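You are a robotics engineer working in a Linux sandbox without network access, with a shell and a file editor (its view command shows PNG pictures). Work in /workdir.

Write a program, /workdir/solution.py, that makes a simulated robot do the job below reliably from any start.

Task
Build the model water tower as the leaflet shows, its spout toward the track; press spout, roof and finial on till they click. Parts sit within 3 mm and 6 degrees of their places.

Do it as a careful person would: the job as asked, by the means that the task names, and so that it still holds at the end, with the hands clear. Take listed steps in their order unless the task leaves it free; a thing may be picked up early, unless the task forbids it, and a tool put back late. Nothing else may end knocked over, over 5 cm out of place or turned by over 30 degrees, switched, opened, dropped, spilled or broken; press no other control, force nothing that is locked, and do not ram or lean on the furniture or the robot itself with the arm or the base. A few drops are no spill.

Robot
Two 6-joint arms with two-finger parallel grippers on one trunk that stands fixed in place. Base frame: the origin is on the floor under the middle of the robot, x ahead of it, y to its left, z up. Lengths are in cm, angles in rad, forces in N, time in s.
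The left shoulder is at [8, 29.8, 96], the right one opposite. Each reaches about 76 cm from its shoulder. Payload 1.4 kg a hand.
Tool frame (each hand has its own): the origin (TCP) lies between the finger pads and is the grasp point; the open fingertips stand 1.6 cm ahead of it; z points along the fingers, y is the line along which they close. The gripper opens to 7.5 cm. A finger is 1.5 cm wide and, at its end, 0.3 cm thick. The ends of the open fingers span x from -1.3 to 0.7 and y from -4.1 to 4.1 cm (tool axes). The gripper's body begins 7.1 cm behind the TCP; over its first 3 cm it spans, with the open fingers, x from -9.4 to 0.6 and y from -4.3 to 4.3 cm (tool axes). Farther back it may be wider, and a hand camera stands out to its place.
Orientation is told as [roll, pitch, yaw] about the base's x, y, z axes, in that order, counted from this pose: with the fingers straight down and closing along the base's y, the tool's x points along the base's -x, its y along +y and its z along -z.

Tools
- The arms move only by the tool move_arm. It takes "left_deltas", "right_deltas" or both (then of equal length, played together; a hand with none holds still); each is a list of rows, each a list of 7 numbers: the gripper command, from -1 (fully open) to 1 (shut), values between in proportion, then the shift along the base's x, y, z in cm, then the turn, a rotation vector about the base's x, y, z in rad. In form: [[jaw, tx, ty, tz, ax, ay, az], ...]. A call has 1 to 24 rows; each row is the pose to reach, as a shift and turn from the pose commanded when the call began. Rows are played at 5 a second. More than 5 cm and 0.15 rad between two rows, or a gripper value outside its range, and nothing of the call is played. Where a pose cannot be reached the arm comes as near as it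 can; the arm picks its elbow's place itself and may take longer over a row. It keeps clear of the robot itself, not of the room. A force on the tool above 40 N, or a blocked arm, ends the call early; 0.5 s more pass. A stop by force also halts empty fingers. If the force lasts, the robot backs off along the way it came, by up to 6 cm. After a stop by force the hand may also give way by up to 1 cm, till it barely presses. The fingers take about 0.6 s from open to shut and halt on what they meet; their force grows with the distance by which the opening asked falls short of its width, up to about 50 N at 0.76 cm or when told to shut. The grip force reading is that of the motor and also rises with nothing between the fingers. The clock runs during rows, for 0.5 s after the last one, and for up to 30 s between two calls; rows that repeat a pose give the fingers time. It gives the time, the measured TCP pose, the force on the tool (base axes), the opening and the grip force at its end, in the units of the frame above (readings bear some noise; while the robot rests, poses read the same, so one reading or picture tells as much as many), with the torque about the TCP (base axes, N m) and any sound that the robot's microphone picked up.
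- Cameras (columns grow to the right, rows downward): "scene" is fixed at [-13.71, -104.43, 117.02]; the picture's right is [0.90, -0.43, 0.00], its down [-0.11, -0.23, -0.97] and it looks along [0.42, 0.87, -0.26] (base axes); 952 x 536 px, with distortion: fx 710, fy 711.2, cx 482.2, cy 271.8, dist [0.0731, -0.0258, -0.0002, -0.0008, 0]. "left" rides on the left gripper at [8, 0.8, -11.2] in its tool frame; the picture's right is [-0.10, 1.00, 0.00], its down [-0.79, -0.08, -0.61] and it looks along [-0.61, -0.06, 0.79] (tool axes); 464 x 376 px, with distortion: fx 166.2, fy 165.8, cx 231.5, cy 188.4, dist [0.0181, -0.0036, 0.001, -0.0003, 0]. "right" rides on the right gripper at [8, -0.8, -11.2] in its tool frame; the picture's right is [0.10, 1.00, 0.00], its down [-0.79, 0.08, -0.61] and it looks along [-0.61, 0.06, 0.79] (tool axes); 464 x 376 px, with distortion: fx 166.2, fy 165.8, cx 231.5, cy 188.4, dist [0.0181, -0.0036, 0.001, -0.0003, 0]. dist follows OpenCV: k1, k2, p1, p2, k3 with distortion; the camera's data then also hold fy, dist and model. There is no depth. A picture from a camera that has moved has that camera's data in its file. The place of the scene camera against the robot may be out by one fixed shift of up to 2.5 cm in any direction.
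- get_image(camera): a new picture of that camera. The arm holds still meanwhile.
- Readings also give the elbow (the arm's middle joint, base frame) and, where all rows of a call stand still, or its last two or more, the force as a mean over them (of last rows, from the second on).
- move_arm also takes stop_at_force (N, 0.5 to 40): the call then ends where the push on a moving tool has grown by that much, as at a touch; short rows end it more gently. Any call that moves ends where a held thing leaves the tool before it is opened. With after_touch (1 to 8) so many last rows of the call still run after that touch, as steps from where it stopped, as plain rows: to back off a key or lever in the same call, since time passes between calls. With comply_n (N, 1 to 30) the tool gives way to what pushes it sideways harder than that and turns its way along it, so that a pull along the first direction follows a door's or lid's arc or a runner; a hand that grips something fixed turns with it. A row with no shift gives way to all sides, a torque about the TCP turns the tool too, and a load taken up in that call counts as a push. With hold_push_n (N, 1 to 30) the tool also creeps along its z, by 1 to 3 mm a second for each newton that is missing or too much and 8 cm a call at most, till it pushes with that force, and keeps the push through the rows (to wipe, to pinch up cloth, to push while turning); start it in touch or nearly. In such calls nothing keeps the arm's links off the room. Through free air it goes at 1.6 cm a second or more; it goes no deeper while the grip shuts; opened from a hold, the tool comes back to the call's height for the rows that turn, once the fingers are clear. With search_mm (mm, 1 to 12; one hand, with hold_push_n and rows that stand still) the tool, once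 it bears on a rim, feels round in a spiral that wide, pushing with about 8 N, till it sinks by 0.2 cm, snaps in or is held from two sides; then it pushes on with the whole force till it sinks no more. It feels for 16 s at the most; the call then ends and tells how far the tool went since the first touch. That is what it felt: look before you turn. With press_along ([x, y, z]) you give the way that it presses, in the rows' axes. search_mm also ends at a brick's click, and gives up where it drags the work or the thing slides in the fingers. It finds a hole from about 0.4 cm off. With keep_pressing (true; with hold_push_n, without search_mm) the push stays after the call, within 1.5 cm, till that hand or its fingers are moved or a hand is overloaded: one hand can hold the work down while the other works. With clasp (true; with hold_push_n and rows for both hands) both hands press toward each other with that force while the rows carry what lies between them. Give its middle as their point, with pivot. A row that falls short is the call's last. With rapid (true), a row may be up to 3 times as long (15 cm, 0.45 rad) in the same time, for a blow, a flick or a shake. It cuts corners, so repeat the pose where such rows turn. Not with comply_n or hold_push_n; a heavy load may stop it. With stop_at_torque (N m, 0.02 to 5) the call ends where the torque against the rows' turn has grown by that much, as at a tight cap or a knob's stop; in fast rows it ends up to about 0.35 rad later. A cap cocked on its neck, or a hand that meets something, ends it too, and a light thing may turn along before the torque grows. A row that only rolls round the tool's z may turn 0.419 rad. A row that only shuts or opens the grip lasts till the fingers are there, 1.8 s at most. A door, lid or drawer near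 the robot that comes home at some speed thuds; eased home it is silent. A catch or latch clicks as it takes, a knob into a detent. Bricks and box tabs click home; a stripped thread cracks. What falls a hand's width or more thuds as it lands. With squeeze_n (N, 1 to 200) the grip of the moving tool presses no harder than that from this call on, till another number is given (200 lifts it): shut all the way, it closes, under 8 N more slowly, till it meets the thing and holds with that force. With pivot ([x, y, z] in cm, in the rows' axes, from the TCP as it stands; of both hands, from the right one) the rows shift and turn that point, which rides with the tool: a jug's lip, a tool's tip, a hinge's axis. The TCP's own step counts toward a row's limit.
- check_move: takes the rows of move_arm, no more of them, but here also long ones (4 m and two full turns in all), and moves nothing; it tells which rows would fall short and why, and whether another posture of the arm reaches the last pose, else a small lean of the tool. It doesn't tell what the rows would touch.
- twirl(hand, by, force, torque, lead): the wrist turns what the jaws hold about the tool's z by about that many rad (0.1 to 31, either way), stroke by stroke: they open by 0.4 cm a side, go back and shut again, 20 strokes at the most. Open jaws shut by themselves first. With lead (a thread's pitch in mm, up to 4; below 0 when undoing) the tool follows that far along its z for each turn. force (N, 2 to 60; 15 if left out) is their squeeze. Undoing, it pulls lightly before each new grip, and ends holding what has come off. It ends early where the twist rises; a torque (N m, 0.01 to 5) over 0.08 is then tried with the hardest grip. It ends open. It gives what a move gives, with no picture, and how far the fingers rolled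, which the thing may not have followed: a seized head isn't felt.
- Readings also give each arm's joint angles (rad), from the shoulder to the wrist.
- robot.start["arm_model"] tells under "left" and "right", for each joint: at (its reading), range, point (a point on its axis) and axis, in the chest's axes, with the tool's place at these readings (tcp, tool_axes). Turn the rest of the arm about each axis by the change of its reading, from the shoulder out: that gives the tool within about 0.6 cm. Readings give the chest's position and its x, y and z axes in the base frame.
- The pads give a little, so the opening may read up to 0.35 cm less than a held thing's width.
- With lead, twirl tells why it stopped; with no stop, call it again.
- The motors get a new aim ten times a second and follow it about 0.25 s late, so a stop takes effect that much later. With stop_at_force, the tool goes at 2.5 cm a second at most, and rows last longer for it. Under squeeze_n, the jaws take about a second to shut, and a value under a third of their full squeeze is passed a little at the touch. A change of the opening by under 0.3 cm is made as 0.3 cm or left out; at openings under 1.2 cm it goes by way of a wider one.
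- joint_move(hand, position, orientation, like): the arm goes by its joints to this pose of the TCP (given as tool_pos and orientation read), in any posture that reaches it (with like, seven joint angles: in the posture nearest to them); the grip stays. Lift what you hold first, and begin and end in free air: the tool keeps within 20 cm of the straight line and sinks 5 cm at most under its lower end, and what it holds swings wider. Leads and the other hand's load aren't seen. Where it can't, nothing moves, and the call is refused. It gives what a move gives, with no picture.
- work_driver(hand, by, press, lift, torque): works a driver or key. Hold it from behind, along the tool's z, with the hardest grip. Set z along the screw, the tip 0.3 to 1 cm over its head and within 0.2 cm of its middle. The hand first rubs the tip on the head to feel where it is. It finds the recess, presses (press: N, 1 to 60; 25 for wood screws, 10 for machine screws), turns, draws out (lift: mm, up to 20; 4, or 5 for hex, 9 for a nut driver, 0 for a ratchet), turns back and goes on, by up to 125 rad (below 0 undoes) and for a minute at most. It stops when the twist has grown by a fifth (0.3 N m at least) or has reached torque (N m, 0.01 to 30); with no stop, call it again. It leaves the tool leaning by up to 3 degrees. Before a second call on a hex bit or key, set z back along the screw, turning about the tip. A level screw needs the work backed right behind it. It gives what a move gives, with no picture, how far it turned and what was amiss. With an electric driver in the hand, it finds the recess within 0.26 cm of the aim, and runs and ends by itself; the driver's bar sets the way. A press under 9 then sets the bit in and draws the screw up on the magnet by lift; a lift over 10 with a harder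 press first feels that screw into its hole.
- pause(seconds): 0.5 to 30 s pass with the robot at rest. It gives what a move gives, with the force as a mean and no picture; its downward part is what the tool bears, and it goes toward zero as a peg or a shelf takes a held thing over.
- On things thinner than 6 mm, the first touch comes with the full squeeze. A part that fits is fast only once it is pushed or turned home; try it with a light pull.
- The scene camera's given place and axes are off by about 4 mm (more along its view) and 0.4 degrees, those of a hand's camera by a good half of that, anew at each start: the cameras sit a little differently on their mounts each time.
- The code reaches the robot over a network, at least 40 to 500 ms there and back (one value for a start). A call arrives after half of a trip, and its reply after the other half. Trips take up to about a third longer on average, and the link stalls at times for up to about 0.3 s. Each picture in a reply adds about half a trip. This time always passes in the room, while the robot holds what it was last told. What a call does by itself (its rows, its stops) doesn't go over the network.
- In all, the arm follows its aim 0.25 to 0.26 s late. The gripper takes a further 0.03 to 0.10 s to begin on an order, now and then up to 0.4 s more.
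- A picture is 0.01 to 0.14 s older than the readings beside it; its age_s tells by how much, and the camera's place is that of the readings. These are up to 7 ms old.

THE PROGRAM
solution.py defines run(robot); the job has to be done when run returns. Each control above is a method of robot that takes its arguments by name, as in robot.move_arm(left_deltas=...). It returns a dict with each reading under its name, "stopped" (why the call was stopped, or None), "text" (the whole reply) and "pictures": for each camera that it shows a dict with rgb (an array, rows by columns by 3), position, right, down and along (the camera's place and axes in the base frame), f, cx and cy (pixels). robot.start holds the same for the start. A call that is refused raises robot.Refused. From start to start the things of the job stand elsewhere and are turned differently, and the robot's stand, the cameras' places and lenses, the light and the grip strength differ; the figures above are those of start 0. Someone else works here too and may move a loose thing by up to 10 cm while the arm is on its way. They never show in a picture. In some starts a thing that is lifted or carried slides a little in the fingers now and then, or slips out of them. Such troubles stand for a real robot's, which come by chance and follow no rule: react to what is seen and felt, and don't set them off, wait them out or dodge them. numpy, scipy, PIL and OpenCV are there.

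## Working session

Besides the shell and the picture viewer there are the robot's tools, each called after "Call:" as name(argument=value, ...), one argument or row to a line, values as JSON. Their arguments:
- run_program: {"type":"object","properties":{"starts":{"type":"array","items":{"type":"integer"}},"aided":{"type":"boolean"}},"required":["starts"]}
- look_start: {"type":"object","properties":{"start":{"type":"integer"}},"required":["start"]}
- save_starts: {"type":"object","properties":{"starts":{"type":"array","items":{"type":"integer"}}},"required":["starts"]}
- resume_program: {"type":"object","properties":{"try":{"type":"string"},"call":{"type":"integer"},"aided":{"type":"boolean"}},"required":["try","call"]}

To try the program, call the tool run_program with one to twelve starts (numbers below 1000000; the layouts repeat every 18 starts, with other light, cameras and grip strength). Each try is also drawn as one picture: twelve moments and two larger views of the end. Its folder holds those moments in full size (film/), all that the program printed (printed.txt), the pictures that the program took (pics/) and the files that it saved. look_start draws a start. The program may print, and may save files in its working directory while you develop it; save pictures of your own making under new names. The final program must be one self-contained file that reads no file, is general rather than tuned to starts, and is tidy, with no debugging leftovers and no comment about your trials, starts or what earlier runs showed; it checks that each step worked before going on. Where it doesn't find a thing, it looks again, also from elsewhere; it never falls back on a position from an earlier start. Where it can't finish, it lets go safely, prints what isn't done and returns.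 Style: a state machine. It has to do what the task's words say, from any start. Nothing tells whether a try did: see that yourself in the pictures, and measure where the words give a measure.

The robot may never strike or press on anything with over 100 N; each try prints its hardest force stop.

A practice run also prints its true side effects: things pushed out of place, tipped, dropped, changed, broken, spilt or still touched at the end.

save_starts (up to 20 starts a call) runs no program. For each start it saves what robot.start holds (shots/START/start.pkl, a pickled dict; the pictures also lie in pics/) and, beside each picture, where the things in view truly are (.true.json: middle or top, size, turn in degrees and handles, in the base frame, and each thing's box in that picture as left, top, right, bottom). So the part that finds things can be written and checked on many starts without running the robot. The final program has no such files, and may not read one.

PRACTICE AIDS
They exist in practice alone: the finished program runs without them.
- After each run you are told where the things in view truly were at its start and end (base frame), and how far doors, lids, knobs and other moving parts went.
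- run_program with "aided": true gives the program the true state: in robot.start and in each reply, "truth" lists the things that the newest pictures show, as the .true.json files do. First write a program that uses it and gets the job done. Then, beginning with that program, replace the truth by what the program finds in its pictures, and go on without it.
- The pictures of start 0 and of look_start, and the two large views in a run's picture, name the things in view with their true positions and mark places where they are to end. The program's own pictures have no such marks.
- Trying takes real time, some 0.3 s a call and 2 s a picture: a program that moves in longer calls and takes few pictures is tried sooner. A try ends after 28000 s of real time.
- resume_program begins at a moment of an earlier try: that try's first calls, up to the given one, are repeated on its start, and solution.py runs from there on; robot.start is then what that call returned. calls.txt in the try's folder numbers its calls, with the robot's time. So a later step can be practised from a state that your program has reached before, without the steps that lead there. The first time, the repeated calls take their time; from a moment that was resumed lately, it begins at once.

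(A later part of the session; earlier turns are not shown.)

```bash
cd /workdir; cat src/f_move.py
```

```text
from e_world import *
import copy
import itertools
from scipy.sparse.csgraph import dijkstra
from scipy.spatial.distance import cdist

# ----------------------------------------------------------------------------
# Keeping clear, and getting from one pose to another
# ----------------------------------------------------------------------------
ROBOT_PLATE = Shape(9).box((-20, 18.5), 84, (74, 85.5), BLACK, 0).done()
JOINT_SWEEP = np.array([40, 35, 30, 22, 18, 10])
LINK_RADII = np.array([4.4] * 6 + [4.2] * 6 + [3.8, 3.6, 4.1, 3.5])
ARMS_APART = 1.8


def link_spheres(points, axes, T, wrist_in_tool):
    """The middles of spheres that cover the upper arm, the forearm and the wrist."""
    shoulder, elbow, pitch = points[1:4]
    crook = elbow + 4.5 * np.cross(unit(pitch - elbow), axes[1])
    wrist = apply(T, wrist_in_tool)
    motor = unit(points[4] - wrist)
    return np.vstack([np.linspace(shoulder, elbow, 6), np.linspace(crook, pitch, 6), wrist, (wrist + pitch) / 2,
                      wrist + 5.6 * motor, (wrist + pitch) / 2 + 4 * motor])


class Room:
    """What one arm has to keep clear of. With partner, that includes the other arm where it now stands."""

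    def __init__(self, world, arm, but=(), partner=True):
        other = world.other(arm)
        self.arm, self.wall, self.floor = arm, world.wall, TABLE_Z
        self.things = [(ROBOT_PLATE, np.eye(4))] + [(b.shape, b.pose) for b in world.known(but)
                                                    if not b.holder or (partner and b.holder is other)]
        self.spheres = np.zeros((0, 3))
        if partner:
            self.add_arm(other, other.q, other.width)

    def add_arm(self, other, q, width):
        points, axes, T = other.chain(q)
        self.spheres = np.vstack([self.spheres, link_spheres(points, axes, T, other.kin.wrist_in_tool)])
        self.things.append((hand_shape(round(width, 1), True), T))

    def clearance(self, q, width, load=None):
        """The least distance of the arm at the joint readings q from anything; load is a part and its grip."""
        joints, axes, T = self.arm.chain(q)
        links = link_spheres(joints, axes, T, self.arm.kin.wrist_in_tool)
        local, radii = HAND_POINTS + np.outer(HAND_SIDES * width / 2, Y), HAND_RADII
        if load:
            local = np.vstack([local, apply(load[1], load[0].skin[::2])])
            radii = np.pad(radii, (0, len(local) - len(radii)), constant_values=0.1)
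        hand = apply(T, local)
        points, radii = np.vstack([hand, links[3:]]), np.r_[radii, LINK_RADII[3:]]
        least = min((points[:, 2] - radii).min() - self.floor, self.wall - (points[:, 1] + radii).max())
        low, high = points.min(0) - 7, points.max(0) + 7
        for shape, place in self.things:
            middle = apply(place, shape.centre)
            if (middle + shape.radius > low).all() and (middle - shape.radius < high).all():
                least = min(least, (shape.distance(place, points) - radii).min())
        least = min(least, (cdist(hand[::3], links[:10]) - LINK_RADII[:10]).min() + 1)
        if len(self.spheres):
            apart = cdist(points, self.spheres).reshape(len(points), -1, len(LINK_RADII)) - LINK_RADII
            least = min(least, (apart.min((1, 2)) - radii).min() - ARMS_APART)
        return float(least)

    def path(self, start, goal, width, load, rng):
        """Joint readings from start to goal, between which straight runs of the joints keep clear; else None.
        The harder the way is to find, the less room it has to leave."""
        arm, ends, nodes = self.arm, np.array([start, goal]), [start, goal]
        tools = [arm.chain(q)[2] for q in ends]
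        room = lru_cache(maxsize=None)(lambda q: self.clearance(np.array(q), width, load))
        least = np.array([min(0.6 * room(tuple(q)), room(tuple(q)) - 0.1) for q in ends])

        def free(q):
            away = np.linalg.norm((ends - q) * JOINT_SWEEP, axis=1)
            return room(tuple(q)) >= min(margin, (least + 0.055 * margin * away).min())

        def open_way(a, b):
            n = math.ceil(norm((b - a) * JOINT_SWEEP) / min(margin, 1.5)) + 1
            return all(free(q) for q in np.linspace(a, b, n + 1)[1:-1][rng.permutation(n - 1)])

        for effort, margin in ((0, 2.2), (20, 2.2), (60, 2.2), (60, 1.4), (150, 0.9)):
            vias = [shifted(backed(T, back), up * Z) for T in tools if not effort
                    for up, back in ((4, 0), (0, 4), (0, 9), (9, 0), (6, 6), (16, 0), (14, 8))]
            for i in range(effort):
                midway = arm.chain(start + (goal - start) * rng.uniform(-0.1, 1.1, 6))[2]
                for T, far in ((midway, 1), (backed(tools[i % 2], 2), rng.uniform(0.1, 1))):
                    vias.append(nudged(T, far * rng.normal([-2, 0, 10, 0, 0, 0], [6, 6, 6, 0.3, 0.3, 0.4])))
            nodes += [q for q in (arm.joints(T, 0.02) for T in vias) if q is not None and free(q)]
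            cost = (cdist(nodes * JOINT_SWEEP, nodes * JOINT_SWEEP) + 6) ** (1.0 if effort < 50 else 1.3)
            for _ in range(300):
                before, route = dijkstra(cost, indices=0, return_predecessors=True)[1], [1]
                if before[1] < 0:
                    break
                while route[0]:
                    route.insert(0, before[route[0]])
                blocked = next(((i, j) for i, j in zip(route, route[1:]) if not open_way(nodes[i], nodes[j])), None)
                if blocked is None:
                    return [nodes[i] for i in route]
                cost[blocked] = cost[blocked[::-1]] = 0


def backed(T, distance):
    return shifted(T, -distance * T[:3, 2])


def eased(at_share, fastest, n=1):
    """At least n poses along at_share(0..1), slow at both ends and with no step too long for a row."""
    while True:
        s = np.arange(n + 1) / n
        poses = [at_share(share) for share in 0.3 * s + 0.7 * s * s * (3 - 2 * s)]
        steps = np.array([gap(a, b) for a, b in zip(poses, poses[1:])])
        over = max(np.linalg.norm(steps[:, :3], axis=1).max() / fastest, np.linalg.norm(steps[:, 3:], axis=1).max() / 0.135)
        if over <= 1:
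            return poses[1:]
        n = max(n + 1, int(n * over * 0.9))


class Mover(World):
    """The world with the moves that go through free air."""

    def __init__(self, robot):
        super().__init__(robot)
        self.wall, self.snapped = max(47.0, self.arms[0].tool[1, 3] + 8), False

    def send(self, arm, poses, **options):
        reply = arm.play(poses, **options)
        self.moved(arm)
        self.snapped |= "snap" in reply["text"]
        if arm.load and (arm.width < arm.load_width - 0.4 or arm.width < 0.04):
            body = arm.load
            self.let_go(body)
            body.T = body.T if body.base else None
            raise Missing(body)
        if reply["stopped"]:
            raise Trouble("the %s arm was stopped: %s" % (arm.name, reply["stopped"]))

    def command(self, arm, T):
        """The pose that the motors should read for the tool to be truly at T."""
        q = arm.joints(T, -0.02)
        if q is None:
            raise Trouble("the %s arm cannot reach there" % arm.name)
        return arm.kin.forward(q)

    def straight(self, arm, T, fastest=1.0):
        start, goal = arm.sent, self.command(arm, T)
        self.send(arm, eased(lambda s: between(start, goal, s), fastest))

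    def set_jaws(self, arm, opening, **options):
        arm.opening = min(opening, OPEN)
        self.send(arm, [arm.sent] * 3, **options)

    def load_of(self, arm):
        return (arm.load.part, arm.load.T) if arm.load else None

    def run_joints(self, arm, route, opening):
        """Runs the joints through the route, setting the opening on its last leg; tells whether the tool arrived."""
        for a, b in zip(route, route[1:]):
            if b is route[-1] and opening is not None:
                arm.opening = min(opening, OPEN)
            rows = 1 + int(np.abs(b - a).max() / 0.14)
            self.send(arm, eased(lambda s: arm.kin.forward(a + (b - a) * s), 3.0 if arm.load else 4.0, rows))
            if arm.lags:
                self.send(arm, [arm.sent] * 4)
            if arm.lags:
                print("   FELL SHORT", arm.name, arm.q, gap(arm.read, arm.sent), arm.robot.last[-300:])  #DBG
                arm.sent = arm.read
                return False
        return True

    def travel(self, arm, T, opening=None, ask=True):
        """Takes the tool to T along a clear way; with ask, the other arm steps aside if it must."""
        goal, load, other = arm.joints(T, -0.02), self.load_of(arm), self.other(arm)
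        if goal is None:
            raise Trouble("the %s arm cannot reach there" % arm.name)
        width, room = max(arm.width, opening or 0), Room(self, arm)
        alone = Room(self, arm, partner=False).clearance(goal, width, load)
        hemmed = ask and not other.load and room.clearance(goal, width, load) < min(1.0, alone - 0.01)
        route = None if hemmed else room.path(arm.q, goal, width, load, self.rng)
        if route is None or not self.run_joints(arm, route, opening):
            if not ask:
                raise Trouble("there is no clear way for the %s arm" % arm.name)
            self.park(other, False)
            self.travel(arm, T, opening, False)

    def park(self, arm, ask=True):
        T = pose(HAND_DOWN, [29, 31 * arm.side, 100])
        if norm(gap(arm.tool, T)) > 2:
            self.travel(arm, T, None, ask)

    def hold_up(self, arm):
        """Takes the held body to the nearest place with free air all around it that the other hand can get to."""
        room, load = Room(self, arm, partner=False), self.load_of(arm)
        inward = shifted(arm.tool, (np.clip(arm.tool[1, 3], -16, 16) - arm.tool[1, 3]) * Y)
        for shift in sorted(itertools.product((0, -9), (0, -11, 11), (3, 8, 14)), key=norm):
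            q = arm.joints(shifted(inward, shift), 0.1)
            if q is not None and room.clearance(q, arm.width, load) > 4:
                return self.travel(arm, shifted(inward, shift))
        self.travel(arm, pose(HAND_DOWN, [34, 12 * arm.side, 104]))

    def approach(self, arm, T, bodies, opening=None):
        """On a long way to T, halts short of it to see that the bodies have not been moved meanwhile."""
        halt = shifted(backed(T, 5), 3 * Z)
        q, width = arm.joints(halt, 0.03), max(arm.width, opening or 0)
        far = norm(arm.tool[:3, 3] - T[:3, 3]) > 6
        if far and q is not None and Room(self, arm).clearance(q, width, self.load_of(arm)) > 1.5:
            self.travel(arm, halt, opening)
            self.expect([arm], bodies)

    def expect(self, arms, bodies):
        views = self.look(arms, bodies)
        for body in bodies:
            if absent(views, body):
                raise Trouble("the %s has slid in the fingers" % body.name) if body.holder else Missing(body)
        return views

    # -- where to look from
    def promise(self, arm, camera, body, anchors, point):
        """The information that the arm's camera is likely to give, from the pose camera, on a nudge of the body
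        about point: against the anchors, if there are any."""
        view, other = copy.copy(arm.lens), self.other(arm)
        view.T = camera
        hands = [(hand_shape(round(other.width, 1), True), other.tool, 0.3),
                 (hand_shape(round(arm.width, 1) if arm.load else OPEN), camera @ inv(arm.mount), 0.12)]
        infos = [Edges(view, each.shape, each.pose, self.scene([each]), hands).promise(each.pose, point)
                 + 0.01 * np.eye(6) for each in [body] + anchors]
        return np.linalg.inv(np.linalg.inv(infos[0]) + np.linalg.inv(sum(infos[1:]))) if anchors else infos[0]

    def viewpoint(self, room, body, anchors, point, cameras, rises):
        """A tool pose, clear in the room, whose view from one of these rises above the level best adds to
        what the cameras (pairs of arm and pose) tell of the body near point."""
        arm, options, axis = room.arm, [], body.pose[:3, 2]
        known = np.linalg.inv(spread(0.3, 0.1)) + sum(self.promise(*each, body, anchors, point) for each in cameras)
        known[3:, 3:] += 1e4 * body.part.round * np.outer(axis, axis)
        weights = np.array([1, 1, 0.5, 2, 2, 2])
        for azimuth, rise in itertools.product(np.arange(16) * np.pi / 8, rises):
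            ray, info = rot(Z * azimuth) @ rot(Y * rise) @ X, None
            turns = [rot(ray * roll) @ turn_onto([0, -0.42, 1], ray) for roll in np.arange(8) * np.pi / 4]
            for reach in (16, 20, 25, 32):
                tools = np.array([pose(R, point - ray * reach) for R in turns]) @ inv(arm.mount)
                tools = tools[arm.slack(tools) > 0.1]
                if len(tools) and info is None:
                    info = self.promise(arm, pose(turns[0], point - ray * 20), body, anchors, point)
                for T in tools:
                    doubt = weights @ np.linalg.inv(known + info * (20 / reach) ** 3).diagonal()
                    options.append((math.log(doubt) + 0.003 * norm((arm.joints(T) - arm.q) * JOINT_SWEEP), T))
        options.sort(key=lambda option: option[0])
        return next((T for _, T in options if room.clearance(arm.joints(T), OPEN) > 2.0), None)

    def close_view(self, body, views, rises, focus=(), anchors=(), floor=TABLE_Z):
        """The view that adds most to these views of the body, by the nearest free hand, which keeps above floor."""
        cameras = [(view.arm, view.T) for view in views]
        for arm in sorted(self.arms, key=lambda arm: norm(body.centre - arm.foot[:3, 3])):
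            room = Room(self, arm, partner=bool(self.other(arm).load))
            room.floor = floor
            T = None if arm.load else self.viewpoint(room, body, list(anchors), body.centre, cameras, rises)
            if T is not None:
                self.travel(arm, T, OPEN)
                return self.look([arm], focus)[0]
        raise Trouble("no hand can get a close look at the %s" % body.name)

    def overview(self, shaken):
        """Views of the whole table from above; with shaken, from somewhat other places."""
        views = []
        for arm, (outer, inner) in zip(self.arms, ((32, 10), (-30, -8))):
            self.park(self.other(arm))
            for x, y, lean in ((35, outer, 0), (47, outer, 0.35), (47, inner, 0.35), (35, inner, 0)):
                yaw = 0.6 * math.atan2(y - arm.foot[1, 3], x - arm.foot[0, 3])
                T = pose(rot(Z * yaw) @ rot(-Y * lean) @ HAND_DOWN, [x, y, 90])
                T = nudged(T, shaken * self.rng.uniform([-5, -7, 0, -0.2, -0.1, -0.5], [1, 7, 3, 0.2, 0.1, 0.5]))
                room, load = Room(self, arm), self.load_of(arm)
                for place in (shifted(T, up * Z) for up in (0, 3, 6, 9, 12)):
                    q = arm.joints(place, 0.03)
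                    if q is not None and room.clearance(q, OPEN, load) > 2.5:
                        self.travel(arm, place, None if load else OPEN)
                        views.append(self.photograph(arm))
                        break
        return views
```

```bash
cd /workdir; cat src/d_parts.py
```

```text
from c_view import *
from functools import lru_cache, partial

# ----------------------------------------------------------------------------
# The kit. A part's frame has its origin under its middle and z up as it is built in;
# the footing's lies on its top under the tower, with the track toward -y.
# ----------------------------------------------------------------------------
CONCRETE, SHADOW, BALLAST = (207, 196, 178), (70, 65, 57), (125, 114, 100)
BOARD, PINE, BROWN = (170, 134, 96), (222, 188, 139), (116, 90, 73)
CREAM, DECK, RED, DARK_RED = (250, 236, 195), (164, 141, 114), (178, 84, 68), (51, 21, 17)
SLATE, WHITE, BLACK, STEEL = (119, 119, 122), (250, 243, 228), (80, 76, 74), (195, 188, 178)
BENT_HEIGHT = 6.93


def at(x=0.0, y=0.0, z=0.0, yaw=0.0):
    return pose(rot(Z * yaw), [x, y, z])


def footing_shape():
    s = Shape(0.3).box(15.0, (-9.8, 6.2), (-1.97, 0), CONCRETE)
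    s.pocket(0, -7.62, 0, 14.9, 4.24, BALLAST, 0).line(np.array([-7.4, -5.5, 0]), np.array([7.4, -5.5, 0]))
    for y, wide, long in ((-2.1, 5.26, 0.86), (2.1, 5.26, 0.86), (0, 2.06, 2.06), (3.7, 2.06, 0.86)):
        s.pocket(0, y, 0, wide, long, SHADOW)
    return s.done()


def trestle_rack_shape():
    s = Shape(0.6).box(19.0, 22.0, (0, 0.6), BOARD)
    return s.box((-8.5, -0.5), 18.0, (0.6, 1.6), PINE).box((3, 8), (3, 7), (0.6, 1.6), PINE).done()


RACK_SLOTS = [at(-4.5, 5, 0.8), at(-4.5, -5, 0.8), at(5.5, 5, 0.8)]  # for the two bents and the ladder


def tank_rack_shape():
    s = Shape(0.6).box(19.0, 22.0, (0, 0.6), BOARD)
    for y in (-8.5, -3.0):
        s.box((-7.8, -3.2), (y - 0.3, y + 0.3), (0.6, 1.6), PINE)
    return s.lathe([(0.25, 0.6), (0.25, 1.5)], STEEL, at(1.9, -3.9), 0).done()


def leaflet_shape():
    sheet = [[x, y, z] for x in (-21, 21) for y, z in ((0, 0.15), (0.25, 0), (17.0, 26.5), (17.25, 26.35))]
    return Shape(1.0).solid(np.array(sheet), WHITE).done()


def casing_shape():
    return Shape(0.25).box(2.0, 2.0, (0, 6.9), CREAM).done()


def bent_shape():
    s = Shape(0.25).box(5.2, 0.8, (0, 1.25), BROWN).box(5.2, 0.8, (6.33, 6.93), BROWN)
    s.box(0.54, 0.8, (1.25, 6.33), BROWN)
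    for side in (-1, 1):
        s.box((2.1 * side - 0.27, 2.1 * side + 0.27), 0.8, (1.25, 6.33), BROWN)
        s.lathe([(0.19, 6.93), (0.19, 7.55)], BROWN, at(2.0 * side))
        s.rod([2.1 * side, 0, 1.25], [-2.1 * side, 0, 6.4], 0.1, BROWN, 0)
    return s.done()


def platform_shape():
    s = Shape(0.25).box(5.8, (-4.6, 3.1), (0, 0.78), DECK).lathe([(0.5, 0.78), (0.5, 1.5)], DECK)
    s.box(0.44, (-4.12, -3.68), (0.78, 1.65), BLACK)
    for x, y in ((-2, -2.1), (-2, 2.1), (2, -2.1), (2, 2.1)):
        s.bore(x, y, 0.78, 0.25, SHADOW)
    return s.done()


def spout_shape():
    s = Shape(0.2).box(1.15, 1.15, (0, 3.0), BLACK)
    s.rod([0, -0.5, 1.31], [0, -3.09, 2.95], 0.21, STEEL)
    return s.rod([0, -3.09, 2.95], [0, -3.5, 2.5], 0.21, STEEL).done()


def tank_shape():
    return Shape(0.25).lathe([(2.8, 0), (2.8, 4.96)], RED).bore(0, 0, 4.96, 2.49, DARK_RED).done()


def roof_shape():
    s = Shape(0.25).lathe([(2.4, 0), (2.4, 0.7)], SLATE).lathe([(2.95, 0.7), (2.95, 1.48), (0.35, 3.04)], SLATE)
    return s.lathe([(0.3, 3.04), (0.3, 3.5)], SLATE).done()


def finial_shape():
    s = Shape(0.15).lathe([(0.65, 0), (0.65, 1.22)], WHITE)
    return s.lathe([(0.23, 1.22), (0.44, 1.8), (0.05, 2.36)], WHITE, rims=False).done()


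def ladder_shape():
    s = Shape(0.3, 0.8).box(2.0, 0.8, (0, 1.0), WHITE)
    for side in (-1, 1):
        s.box((0.72 * side - 0.125, 0.72 * side + 0.125), 0.3, (1.0, 12.8), WHITE)
    return s.done()


def resting_poses(shape, twins):
    """The poses in which a shape can lie on level ground with its middle over the origin,
    each with the tilt that it takes to tip it over; the steadiest first."""
    hull, middle = ConvexHull(shape.vertices), shape.skin(shape.radius / 10).mean(0)
    found = []
    for plane in hull.equations:
        down = plane[:3]
        if all(max(twin[:3, :3] @ down @ -T[2, :3] for twin in twins) < 0.985 for T, _ in found):
            R = turn_onto(down, -Z)
            points = (shape.vertices - middle) @ R.T
            height = -points[:, 2].min()
            foot = ConvexHull(points[points[:, 2] < 0.02 - height, :2])
            margin = math.atan2(-foot.equations[:, 2].max(), height)
            if margin > 0.04:
                found.append((pose(R, height * Z - R @ middle), margin))
    return sorted(found, key=lambda rest: -rest[1])


class Part:
    """A kind of thing: its shape, the turns about z that leave it the same, and where it can be pinched.

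    A pinch is a point, the axis along which the fingers close, the width there and a cost.
    """

    def __init__(self, name, shape, folds=1, pinches=(), faces_robot=False):
        self.name, self.shape, self.pinches, self.faces_robot = name, shape, pinches, faces_robot
        self.round = folds > 4
        self.twins = [at(yaw=2 * np.pi * i / folds) for i in range(folds)]
        self.skin = shape.skin(min(0.6, shape.radius / 4) if pinches else 5)
        self.rests = resting_poses(shape, self.twins) if pinches else [(at(z=-shape.low[2]), 1.0)]
        self.speckles = shape.speckle(120 if pinches else 500)

    def alike(self, A, B):
        """Whether it lies about the same way at both poses."""
        turn = min(norm(gap(A, B @ twin)[3:]) for twin in self.twins)
        return turn < 0.3 and norm(apply(A - B, self.shape.centre)) < 0.2 * self.shape.radius + 0.2


ROUND = 24
FOOTING = Part("footing", footing_shape())
TRESTLE_RACK = Part("trestle rack", trestle_rack_shape(), faces_robot=True)
TANK_RACK = Part("tank rack", tank_rack_shape(), faces_robot=True)
LEAFLET = Part("leaflet", leaflet_shape(), faces_robot=True)
CASING = Part("frost casing", casing_shape(), 4,
              [((0, 0, z), axis, 2.0, cost) for z, cost in ((5.7, 0), (3.9, 0.5)) for axis in (X, Y)])
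BENT = Part("bent", bent_shape(), 2, [((0, 0, 6.6), X, 5.2, 0), ((0, 0, 6.45), Y, 0.8, 0.3), ((0, 0, 4.0), X, 4.74, 0.6)])
PLATFORM = Part("platform", platform_shape(), 1,
                [((0, y, 0.5), X, 5.8, cost) for y, cost in ((-0.6, 0), (0.9, 0.3), (-2.0, 0.3))]
                + [((0, 0, 1.25), rot(Z * turn) @ X, 1.0, 1.0) for turn in np.arange(6) * np.pi / 6])
SPOUT = Part("spout", spout_shape(), 1, [((0, 0, 2.3), X, 1.15, 0), ((0, 0, 2.55), Y, 1.15, 0.3), ((0, 0, 1.5), Z, 3.0, 0.5)])
TANK = Part("tank", tank_shape(), ROUND, [((0, 0, 3.8), X, 5.6, 0), ((0, 0, 2.48), Z, 4.96, 2.0)])
ROOF = Part("roof", roof_shape(), ROUND, [((0, 0, 1.15), X, 5.9, 0)])
FINIAL = Part("finial", finial_shape(), ROUND,
              [((0, 0, 0.8), X, 1.3, 0), ((0, 0, 1.8), X, 0.88, 2.5), ((0, 0, 1.18), Z, 2.36, 2.5)])
LADDER = Part("ladder", ladder_shape(), 2, [((0, 0, z), X, 1.7, cost) for z, cost in ((12.2, 0), (9.0, 0.1), (5.0, 0.3))]
              + [((0.6, 0, z), Y, 0.3, 1.0) for z in (12.2, 9.5, 5.0)])

# ----------------------------------------------------------------------------
# The gripper, in the tool's frame
# ----------------------------------------------------------------------------
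OPEN = 7.5
GRIPPER_GREY = (64, 64, 66)
FINGER_SECTIONS = [(1.51, -0.56, 0.0, 0.26), (-1.14, -2.78, 0.04, 0.735), (-2.85, -4.65, 0.15, 1.45),
                   (-4.6, -9.3, 0.3, 3.2), (-6.0, -9.3, 0.3, 3.2)]  # z, back x, inner y, outer y


def add_finger(shape, side, width):
    cuts = [np.array([[x, side * (width / 2 + y), z] for y in (inner, outer) for x in (0.62, back)])
            for z, back, inner, outer in FINGER_SECTIONS]
    for a, b in zip(cuts, cuts[1:]):
        shape.solid(np.vstack([a, b]), GRIPPER_GREY, 0)
    for a, b in zip(cuts[:2], cuts[1:3]):
        shape.line(a[1], b[1])
        shape.line(a[2], b[2])
    shape.line(cuts[0][0], cuts[0][1])
    shape.line(cuts[0][0], cuts[0][2])
    return shape


def add_palm(shape):
    shape.box((-9.4, 0.7), 8.8, (-8.2, -4.7), GRIPPER_GREY, 0)
    return shape.lathe([(2.8, -20), (2.8, -8.2)], GRIPPER_GREY, at(-4.4), 0)


def add_camera(shape):
    return shape.box((-2, 8), 1.6, (-12.2, -11.2), GRIPPER_GREY, 0).box((7.6, 9.9), 3.2, (-12.9, -10.6), GRIPPER_GREY, 0)


@lru_cache(maxsize=200)
def hand_shape(width, camera=False):
    shape = add_palm(add_finger(add_finger(Shape(0.25), 1, width), -1, width))
    return (add_camera(shape) if camera else shape).done()


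def hand_skin():
    """Points on the shut gripper, the side (-1, 0, 1) that each moves to as it opens, and a radius for each."""
    finger = add_finger(Shape(1), 1, 0).done()
    fine, coarse = finger.skin(0.45), finger.skin(1.5)
    one = np.vstack([fine[fine[:, 2] > -1.5], coarse[coarse[:, 2] <= -1.5]])
    palm = add_camera(add_palm(Shape(1))).done().skin(2.2)
    points = np.vstack([one, one * [1, -1, 1], palm])
    sides = np.repeat([1, -1, 0], [len(one), len(one), len(palm)])
    return points, sides, np.interp(-points[:, 2], [-1.5, 1.5, 5, 10], [0.05, 0.1, 0.4, 0.6])


HAND_POINTS, HAND_SIDES, HAND_RADII = hand_skin()
```

```bash
cd /workdir; cat src/e_world.py
```

```text
from d_parts import *
from contextlib import contextmanager


class Trouble(Exception):
    """A step did not go as planned; the state machine decides what comes next."""


class Outdated(Trouble):
    """Things lie a little otherwise than the plan assumed."""


class Missing(Trouble):
    """A body is not where it was."""

    def __init__(self, body):
        super().__init__("the %s is not where it was" % body.name)
        self.body = body


# ----------------------------------------------------------------------------
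# An arm: its readings, its commands, and where it truly is
# ----------------------------------------------------------------------------
OFFSETS, BASE, PLAY, MOUNT = (slice(i, i + 6) for i in range(0, 24, 6))
JOINT_PLAY = np.array([0.0022, 0.0015, 0.0015, 0.002, 0.003, 0.003])


class Arm:
    """The readings come from the motors. error holds the estimate of what lies between them and the truth:
    joint offsets, a nudge of the arm's foot, the joints' play since the last move, and a nudge of the camera."""

    def __init__(self, robot, name, first):
        start = robot.start
        self.robot, self.name, self.slot = robot, name, np.arange(first, first + 24)
        self.side = 1 if name == "left" else -1
        chest = pose(np.array(start["chest axes"]).T, start["chest position"])
        self.kin = Kinematics(start["arm_model"][name], chest)
        self.foot = pose(None, self.kin.points[0])
        self.error = np.zeros(24)
        self.load, self.load_width, self.opening = None, 0.0, OPEN
        self.sent = pose(from_rpy(start[name + "_orientation"]), start[name + "_tool_pos"])
        self.lens = View(start["pictures"][name])
        self.mount = inv(self.sent) @ self.lens.T
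        self.take(start)
        self.rested = self.q

    @property
    def lags(self):
        miss = gap(self.read, self.sent)
        return norm(miss[:3]) > 1.5 or norm(miss[3:]) > 0.06

    def take(self, reply):
        reading = {key[len(self.name) + 1:]: value for key, value in reply.items() if key.startswith(self.name)}
        self.width, self.force = reading["grip_width"], np.array(reading["force"])
        self.q = np.array(reading["joint angles"])[REAL_JOINTS]
        self.reads(pose(from_rpy(reading["orientation"]), reading["tool_pos"]))

    def reads(self, T):
        q = self.kin.inverse(T)
        self.read, self.q = T, self.q if np.isnan(q).any() else q
        self.refresh()

    def refresh(self):
        self.base = nudged(self.foot, self.error[BASE]) @ inv(self.foot)
        self.tool = self.chain(self.q + self.error[PLAY])[2]
        self.camera = self.tool @ nudged(self.mount, self.error[MOUNT])

    def chain(self, q):
        """The true places of the joints' points and axes and of the tool when the joints read q."""
        points, axes, T = self.kin.chain(q + self.error[OFFSETS])
        return apply(self.base, points), axes @ self.base[:3, :3].T, self.base @ T

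    def joints(self, T, slack=0.0):
        """What the joints must read for the tool to be truly at T; None where that leaves less slack."""
        q = self.kin.inverse(inv(self.base) @ T) - self.error[OFFSETS]
        return q if self.kin.slack(q) >= slack else None

    def slack(self, T):
        return self.kin.slack(self.kin.inverse(inv(self.base) @ T) - self.error[OFFSETS])

    def rates(self, point):
        """How the errors nudge a frame at point that rides on the tool."""
        points, axes, _ = self.chain(self.q)
        joints = np.vstack([np.cross(axes, point - points).T, axes.T])
        return np.hstack([joints, carry(point - self.foot[:3, 3]), joints, np.zeros((6, 6))])

    def play(self, poses, **options):
        """Sends poses (as the motors should read them) as rows; gives the last reply."""
        jaw = float(np.clip(1 - 2 * self.opening / OPEN, -1, 1))
        for i in range(0, len(poses), 24):
            rows = [[jaw] + gap(self.sent, T).tolist() for T in poses[i:i + 24]]
            reply = self.robot.move_arm(**{self.name + "_deltas": rows}, **options)
            self.take(reply)
            self.sent = poses[i:i + 24][-1]
            if reply["stopped"] or "hold_push_n" in options:
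                self.sent = self.read
                break
        return reply

    def photograph(self):
        picture = self.robot.get_image(camera=self.name)["pictures"][self.name]
        view = View(picture)
        self.reads(view.T @ inv(self.mount))
        view.arm, view.T = self, self.camera
        return view


# ----------------------------------------------------------------------------
# The world: one Kalman filter over both arms' errors and all bodies' poses
# ----------------------------------------------------------------------------
SLID = spread([0.3, 0.3, 0.01], [0.001, 0.001, 0.04])
BUMPED = spread([0.5, 0.5, 0.2], [0.08, 0.08, 0.12])
SLIPPED = spread([0.25, 0.03, 0.25], [0.012, 0.08, 0.012])
ROCKED = spread([0.2, 0.2, 0.12], 0.04)


class Body:
    """One thing. T is its pose in the room, or in the tool's frame while an arm holds it; None until it is found.
    base is the body that it is plugged into, and with which it moves; decoys are places where it was sought in vain."""

    def __init__(self, part, first):
        self.part, self.shape, self.name = part, part.shape, part.name
        self.slot = np.arange(first, first + 6)
        self.T, self.holder, self.base, self.decoys = None, None, None, []

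    @property
    def pose(self):
        return self.holder.tool @ self.T if self.holder else self.T

    @property
    def centre(self):
        return apply(self.pose, self.shape.centre)

    @property
    def leeway(self):
        """How it may have moved, if it is not seen where it was. What stands in a slot can only rock in it."""
        if self.base and not self.holder and self.part in (BENT, LADDER):
            rocking = carry(self.centre - self.T[:3, 3]) @ np.r_[0, 0, 0, self.T[:3, 0]]
            return 0.04 ** 2 * np.outer(rocking, rocking) + spread(0.02, 0.004)
        return SLIPPED if self.holder else ROCKED if self.base else BUMPED if self.part.pinches else SLID


class World:
    gains = []  #DBG
    def __init__(self, robot):
        self.rng = np.random.default_rng(0)
        self.arms = [Arm(robot, "left", 0), Arm(robot, "right", 24)]
        kit = [FOOTING, TRESTLE_RACK, TANK_RACK, LEAFLET, CASING, BENT, BENT, PLATFORM, SPOUT, TANK, ROOF, FINIAL,
               LADDER]
        self.bodies = [Body(part, 48 + 6 * i) for i, part in enumerate(kit)]
        self.footing, self.trestle_rack, self.tank_rack, self.leaflet = self.bodies[:4]
        self.landmarks, self.parts = self.bodies[:3], self.bodies[4:]
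        self.bents, self.platform = self.bodies[5:7], self.bodies[7]
        self.cov = np.zeros((48 + 6 * len(kit),) * 2)
        for arm in self.arms:
            sigma = np.r_[0.015, 0.015, 0.02, 0.05, 0.04, 0.04, [1.2] * 3, [0.003] * 3, JOINT_PLAY,
                          [0.22] * 3, [0.003] * 3]
            self.cov[arm.slot, arm.slot] = sigma ** 2
            self.correct(self.tool_rates(arm, arm.tool[:3, 3]), np.diag([2.5] * 3 + [0] * 3), np.zeros(6))

    def other(self, arm):
        return self.arms[arm is self.arms[0]]

    def known(self, but=()):
        return [body for body in self.bodies if body.T is not None and body not in but]

    # -- the filter
    def tool_rates(self, arm, point):
        H = np.zeros((6, len(self.cov)))
        H[:, arm.slot] = arm.rates(point)
        return H

    def camera_rates(self, arm, point):
        H = self.tool_rates(arm, point)
        H[:, arm.slot[MOUNT]] = carry(point - arm.camera[:3, 3]) @ turned(arm.tool[:3, :3])
        return H

    def body_rates(self, body, point):
        H = self.tool_rates(body.holder, point) if body.holder else np.zeros((6, len(self.cov)))
        H[:, body.slot] = carry(point - body.pose[:3, 3]) @ turned(body.holder.tool[:3, :3] if body.holder else np.eye(3))
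        return H

    def correct(self, H, info, pull):
        """Takes in evidence whose cost is 0.5 z' info z - pull' z, where z is H times the state's correction."""
        PH = self.cov @ H.T
        gain = PH @ np.linalg.inv(np.eye(6) + info @ H @ PH)
        change = gain @ pull
        self.cov -= gain @ info @ PH.T
        self.cov = (self.cov + self.cov.T) / 2
        for arm in self.arms:
            arm.error += change[arm.slot]
            arm.refresh()
        for body in self.known():
            body.T = nudged(body.T, change[body.slot])

    def snapshot(self):
        return self.cov.copy(), [arm.error.copy() for arm in self.arms], [(body.T, body.base) for body in self.bodies]

    def restore(self, snapshot):
        self.cov = snapshot[0].copy()
        for arm, error in zip(self.arms, snapshot[1]):
            arm.error = error.copy()
            arm.refresh()
        for body, state in zip(self.bodies, snapshot[2]):
            body.T, body.base = state

    def rewrite(self, slot, H, noise):
        """The errors in slot become H times the state, plus noise."""
        rows = H @ self.cov
        corner = rows @ H.T + noise
        self.cov[slot, :], self.cov[:, slot] = rows, rows.T
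        self.cov[np.ix_(slot, slot)] = corner

    def reseat(self, arm):
        """The joints sit anew in their play."""
        arm.error[PLAY] = 0
        arm.refresh()
        self.rewrite(arm.slot[PLAY], np.zeros((6, len(self.cov))), np.diag(JOINT_PLAY) ** 2)

    def moved(self, arm):
        """With a move the joints' offsets drift, the more the farther it goes, and what is held may creep."""
        self.reseat(arm)
        self.cov[arm.slot[OFFSETS], arm.slot[OFFSETS]] += 0.0003 ** 2 + JOINT_PLAY ** 2 * norm(arm.q - arm.rested)
        arm.rested = arm.q
        if arm.load:
            self.loosen(arm.load, SLIPPED / 200)

    def stack(self, body):
        """The body with all that is plugged into it."""
        return [body] + [rider for other in self.known() if other.base is body and not other.holder
                         for rider in self.stack(other)]

    def loosen(self, body, cov):
        """The body's stack may have moved by a nudge with this spread (about its middle, in its parent's axes)."""
        about = apply(body.T, body.shape.centre)
        G = np.zeros((len(self.cov), 6))
        for rider in self.stack(body):
            G[rider.slot] = carry(rider.T[:3, 3] - about)
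            if rider.part.round:
                G[rider.slot[3:]] -= np.outer(rider.T[:3, 2], rider.T[:3, 2]) @ G[rider.slot[3:]]
        self.cov += G @ cov @ G.T

    def sway(self, by):
        """The bents may have rocked in their slots, which shifts the platform with all on it by so much."""
        across, along = self.footing.T[:3, :2].T
        G = np.zeros(len(self.cov))
        for bent in self.bents if self.platform.base and not self.platform.holder else []:
            G[bent.slot[3:]] = -across / BENT_HEIGHT
            for rider in self.stack(self.platform):
                G[rider.slot[:3]] = along
        self.cov += by ** 2 * np.outer(G, G)

    @property
    def lean(self):
        """How far the platform has been shifted that way."""
        return apply(inv(self.footing.T), self.platform.pose[:3, 3])[1] if self.platform.base else 0.0

    def put(self, body, T, cov, holder=None):
        """Starts the body's estimate afresh."""
        if body.holder:
            body.holder.load = None
        body.T, body.holder, body.base = T, holder, None
        if holder:
            holder.load, holder.load_width = body, holder.width
        self.rewrite(body.slot, np.zeros((6, len(self.cov))), 0)
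        self.loosen(body, cov)

    def let_go(self, body):
        self.rewrite(body.slot, self.body_rates(body, body.pose[:3, 3]), 0)
        body.T, body.holder.load, body.holder = body.pose, None, None

    def tie(self, body, base, T, cov):
        """Takes in that the body lies at the pose T within the spread cov, as seen from base (None: the room)."""
        point = body.pose[:3, 3]
        H = self.body_rates(body, point) - (self.body_rates(base, point) if base else 0)
        info = np.linalg.inv(cov)
        self.correct(H, info, info @ gap(body.pose, T))

    def reframe(self, body, change):
        """Moves the body's frame by a change that leaves its shape where it is."""
        H = np.zeros((6, len(self.cov)))
        H[:, body.slot] = carry((body.T @ change - body.T)[:3, 3])
        self.rewrite(body.slot, H, 0)
        body.T = body.T @ change

    # -- pictures
    def hands(self, viewer):
        """The grippers as things that hide others: shape, pose, and how much to allow around them."""
        return [(hand_shape(round(arm.width, 1), arm is not viewer), arm.tool, 0.12 if arm is viewer else 0.3)
                for arm in self.arms]

    def postures(self):
        return {arm: (arm.q, arm.width) for arm in self.arms}

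    def photograph(self, arm):
        view = arm.photograph()
        view.postures, view.fits = self.postures(), {}
        return view

    @contextmanager
    def supposing(self, postures):
        """For a while, reckons with the arms at these joint readings and openings."""
        def assume(wanted):
            for arm, (q, width) in wanted.items():
                if norm(q - arm.q) > 0.002:
                    arm.q, arm.width = q, width
                    self.reseat(arm)

        present = self.postures()
        assume(postures)
        try:
            yield
        finally:
            assume(present)

    @contextmanager
    def recalling(self, view):
        """For a while, reckons with the arms as they stood when the view was taken."""
        with self.supposing(view.postures):
            view.T = view.arm.camera
            yield

    def scene(self, but=()):
        return [(body.shape, body.pose) for body in self.known(but)]

    def outline(self, view, body):
        return Edges(view, body.shape, body.pose, self.scene([body]), self.hands(view.arm))

    def absorb(self, view, H, fit, prior):
        """Takes in a fit, less sharp than it claims: beside the edges' bias,
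        the filter is only nearly linear while the joints' offsets are still in doubt."""
        doubt = self.cov.diagonal()[view.arm.slot[OFFSETS]].sum()
        soften = np.linalg.inv(np.eye(6) + fit.info @ fit.edges.bias(fit.T, fit.T[:3, 3], 2 * doubt))
        self.correct(H, soften @ fit.info, soften @ (fit.pull + fit.info @ gap(prior, fit.T)))

    def measure_fingers(self, view):
        arm = view.arm
        H = self.tool_rates(arm, arm.tool[:3, 3]) - self.camera_rates(arm, arm.tool[:3, 3])
        view.T = arm.camera
        fit = Fit(view, hand_shape(arm.width), arm.tool, H @ self.cov @ H.T, [], [], self.rng)
        if fit.match > 0.7:
            self.absorb(view, H, fit, arm.tool)

    def sighting(self, view, body, point):
        """How the errors nudge the body about point as the view's camera sees it, and that nudge's covariance."""
        H = self.body_rates(body, point) - self.camera_rates(view.arm, point)
        pixel = norm(body.centre - view.T[:3, 3]) / view.focal[0]
        return H, H @ self.cov @ H.T + spread(0.25 * pixel, 0.25 * pixel / body.shape.radius)

    def measure(self, view, body, hint=None):
        """Fits the body to the view, and takes the fit in if it is good."""
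        with self.recalling(view):
            T = body.pose
            H, cov = self.sighting(view, body, T[:3, 3])
            fit = Fit(view, body.shape, T, cov, self.scene([body]), self.hands(view.arm), self.rng, hint)
            if fit.good:
                self.absorb(view, H, fit, T)
        return fit

    def follow(self, views, body):
        """Measures the body in the views. Where they agree poorly with it, searches all of them at once
        for a better pose within its leeway, and then farther out."""
        before = self.snapshot()
        fits = [self.measure(view, body) for view in views]
        for farther, content in ((1, 0.7), (3, 0.45)):
            count = sum(fit.count for fit in fits)
            if count < 8 or all(fit.count < 8 or (fit.match > content and fit.surprise < 8 * farther) for fit in fits):
                break
            kept, outlines = self.snapshot(), []
            self.restore(before)
            self.loosen(body, body.leeway * farther ** 2)
            for view in views:
                with self.recalling(view):
                    outlines.append(self.outline(view, body))
                    cov = self.sighting(view, body, body.pose[:3, 3])[1]
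            hint = search_pose(outlines, body.pose, cov, self.rng), spread(0.04, 0.04 / body.shape.radius)
            moved = [self.measure(view, body, hint) for view in views]
            gain = sum(fit.worth for fit in moved) - sum(fit.worth for fit in fits)
            self.gains.append((body.name, farther, round(gain, 1), round(count), round(overall(fits), 2), round(overall(moved), 2), round(norm(hint[0][:3, 3] - before[2][self.bodies.index(body)][0][:3, 3]), 2) if not body.holder else 0))  #DBG
            if overall(moved) > 0.5 and gain > (1.5 + 0.04 * count) * farther:
                fits = moved
                self.gains[-1] += ("TAKEN",)  #DBG
            else:
                self.restore(kept)
        for view, fit in zip(views, fits):
            view.fits[body] = fit

    def look(self, arms, focus=()):
        """Views by these arms' cameras, in which the nearest landmarks and the bodies in focus are followed."""
        views = [self.photograph(arm) for arm in arms]
        landmarks = sorted(self.landmarks, key=lambda body: norm(body.centre - arms[-1].tool[:3, 3]))
        self.gains = []  #DBG
        for body in dict.fromkeys(landmarks[:2] + list(focus)):
            self.follow(views, body)
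        return views


def seen(views, body):
    return any(view.fits[body].good for view in views)


def absent(views, body):
    """Whether the body should be in plain sight in the views, and is not there."""
    fits = [view.fits[body] for view in views]
    return sum(fit.count for fit in fits) > 10 and not seen(views, body) and overall(fits) < 0.32
```

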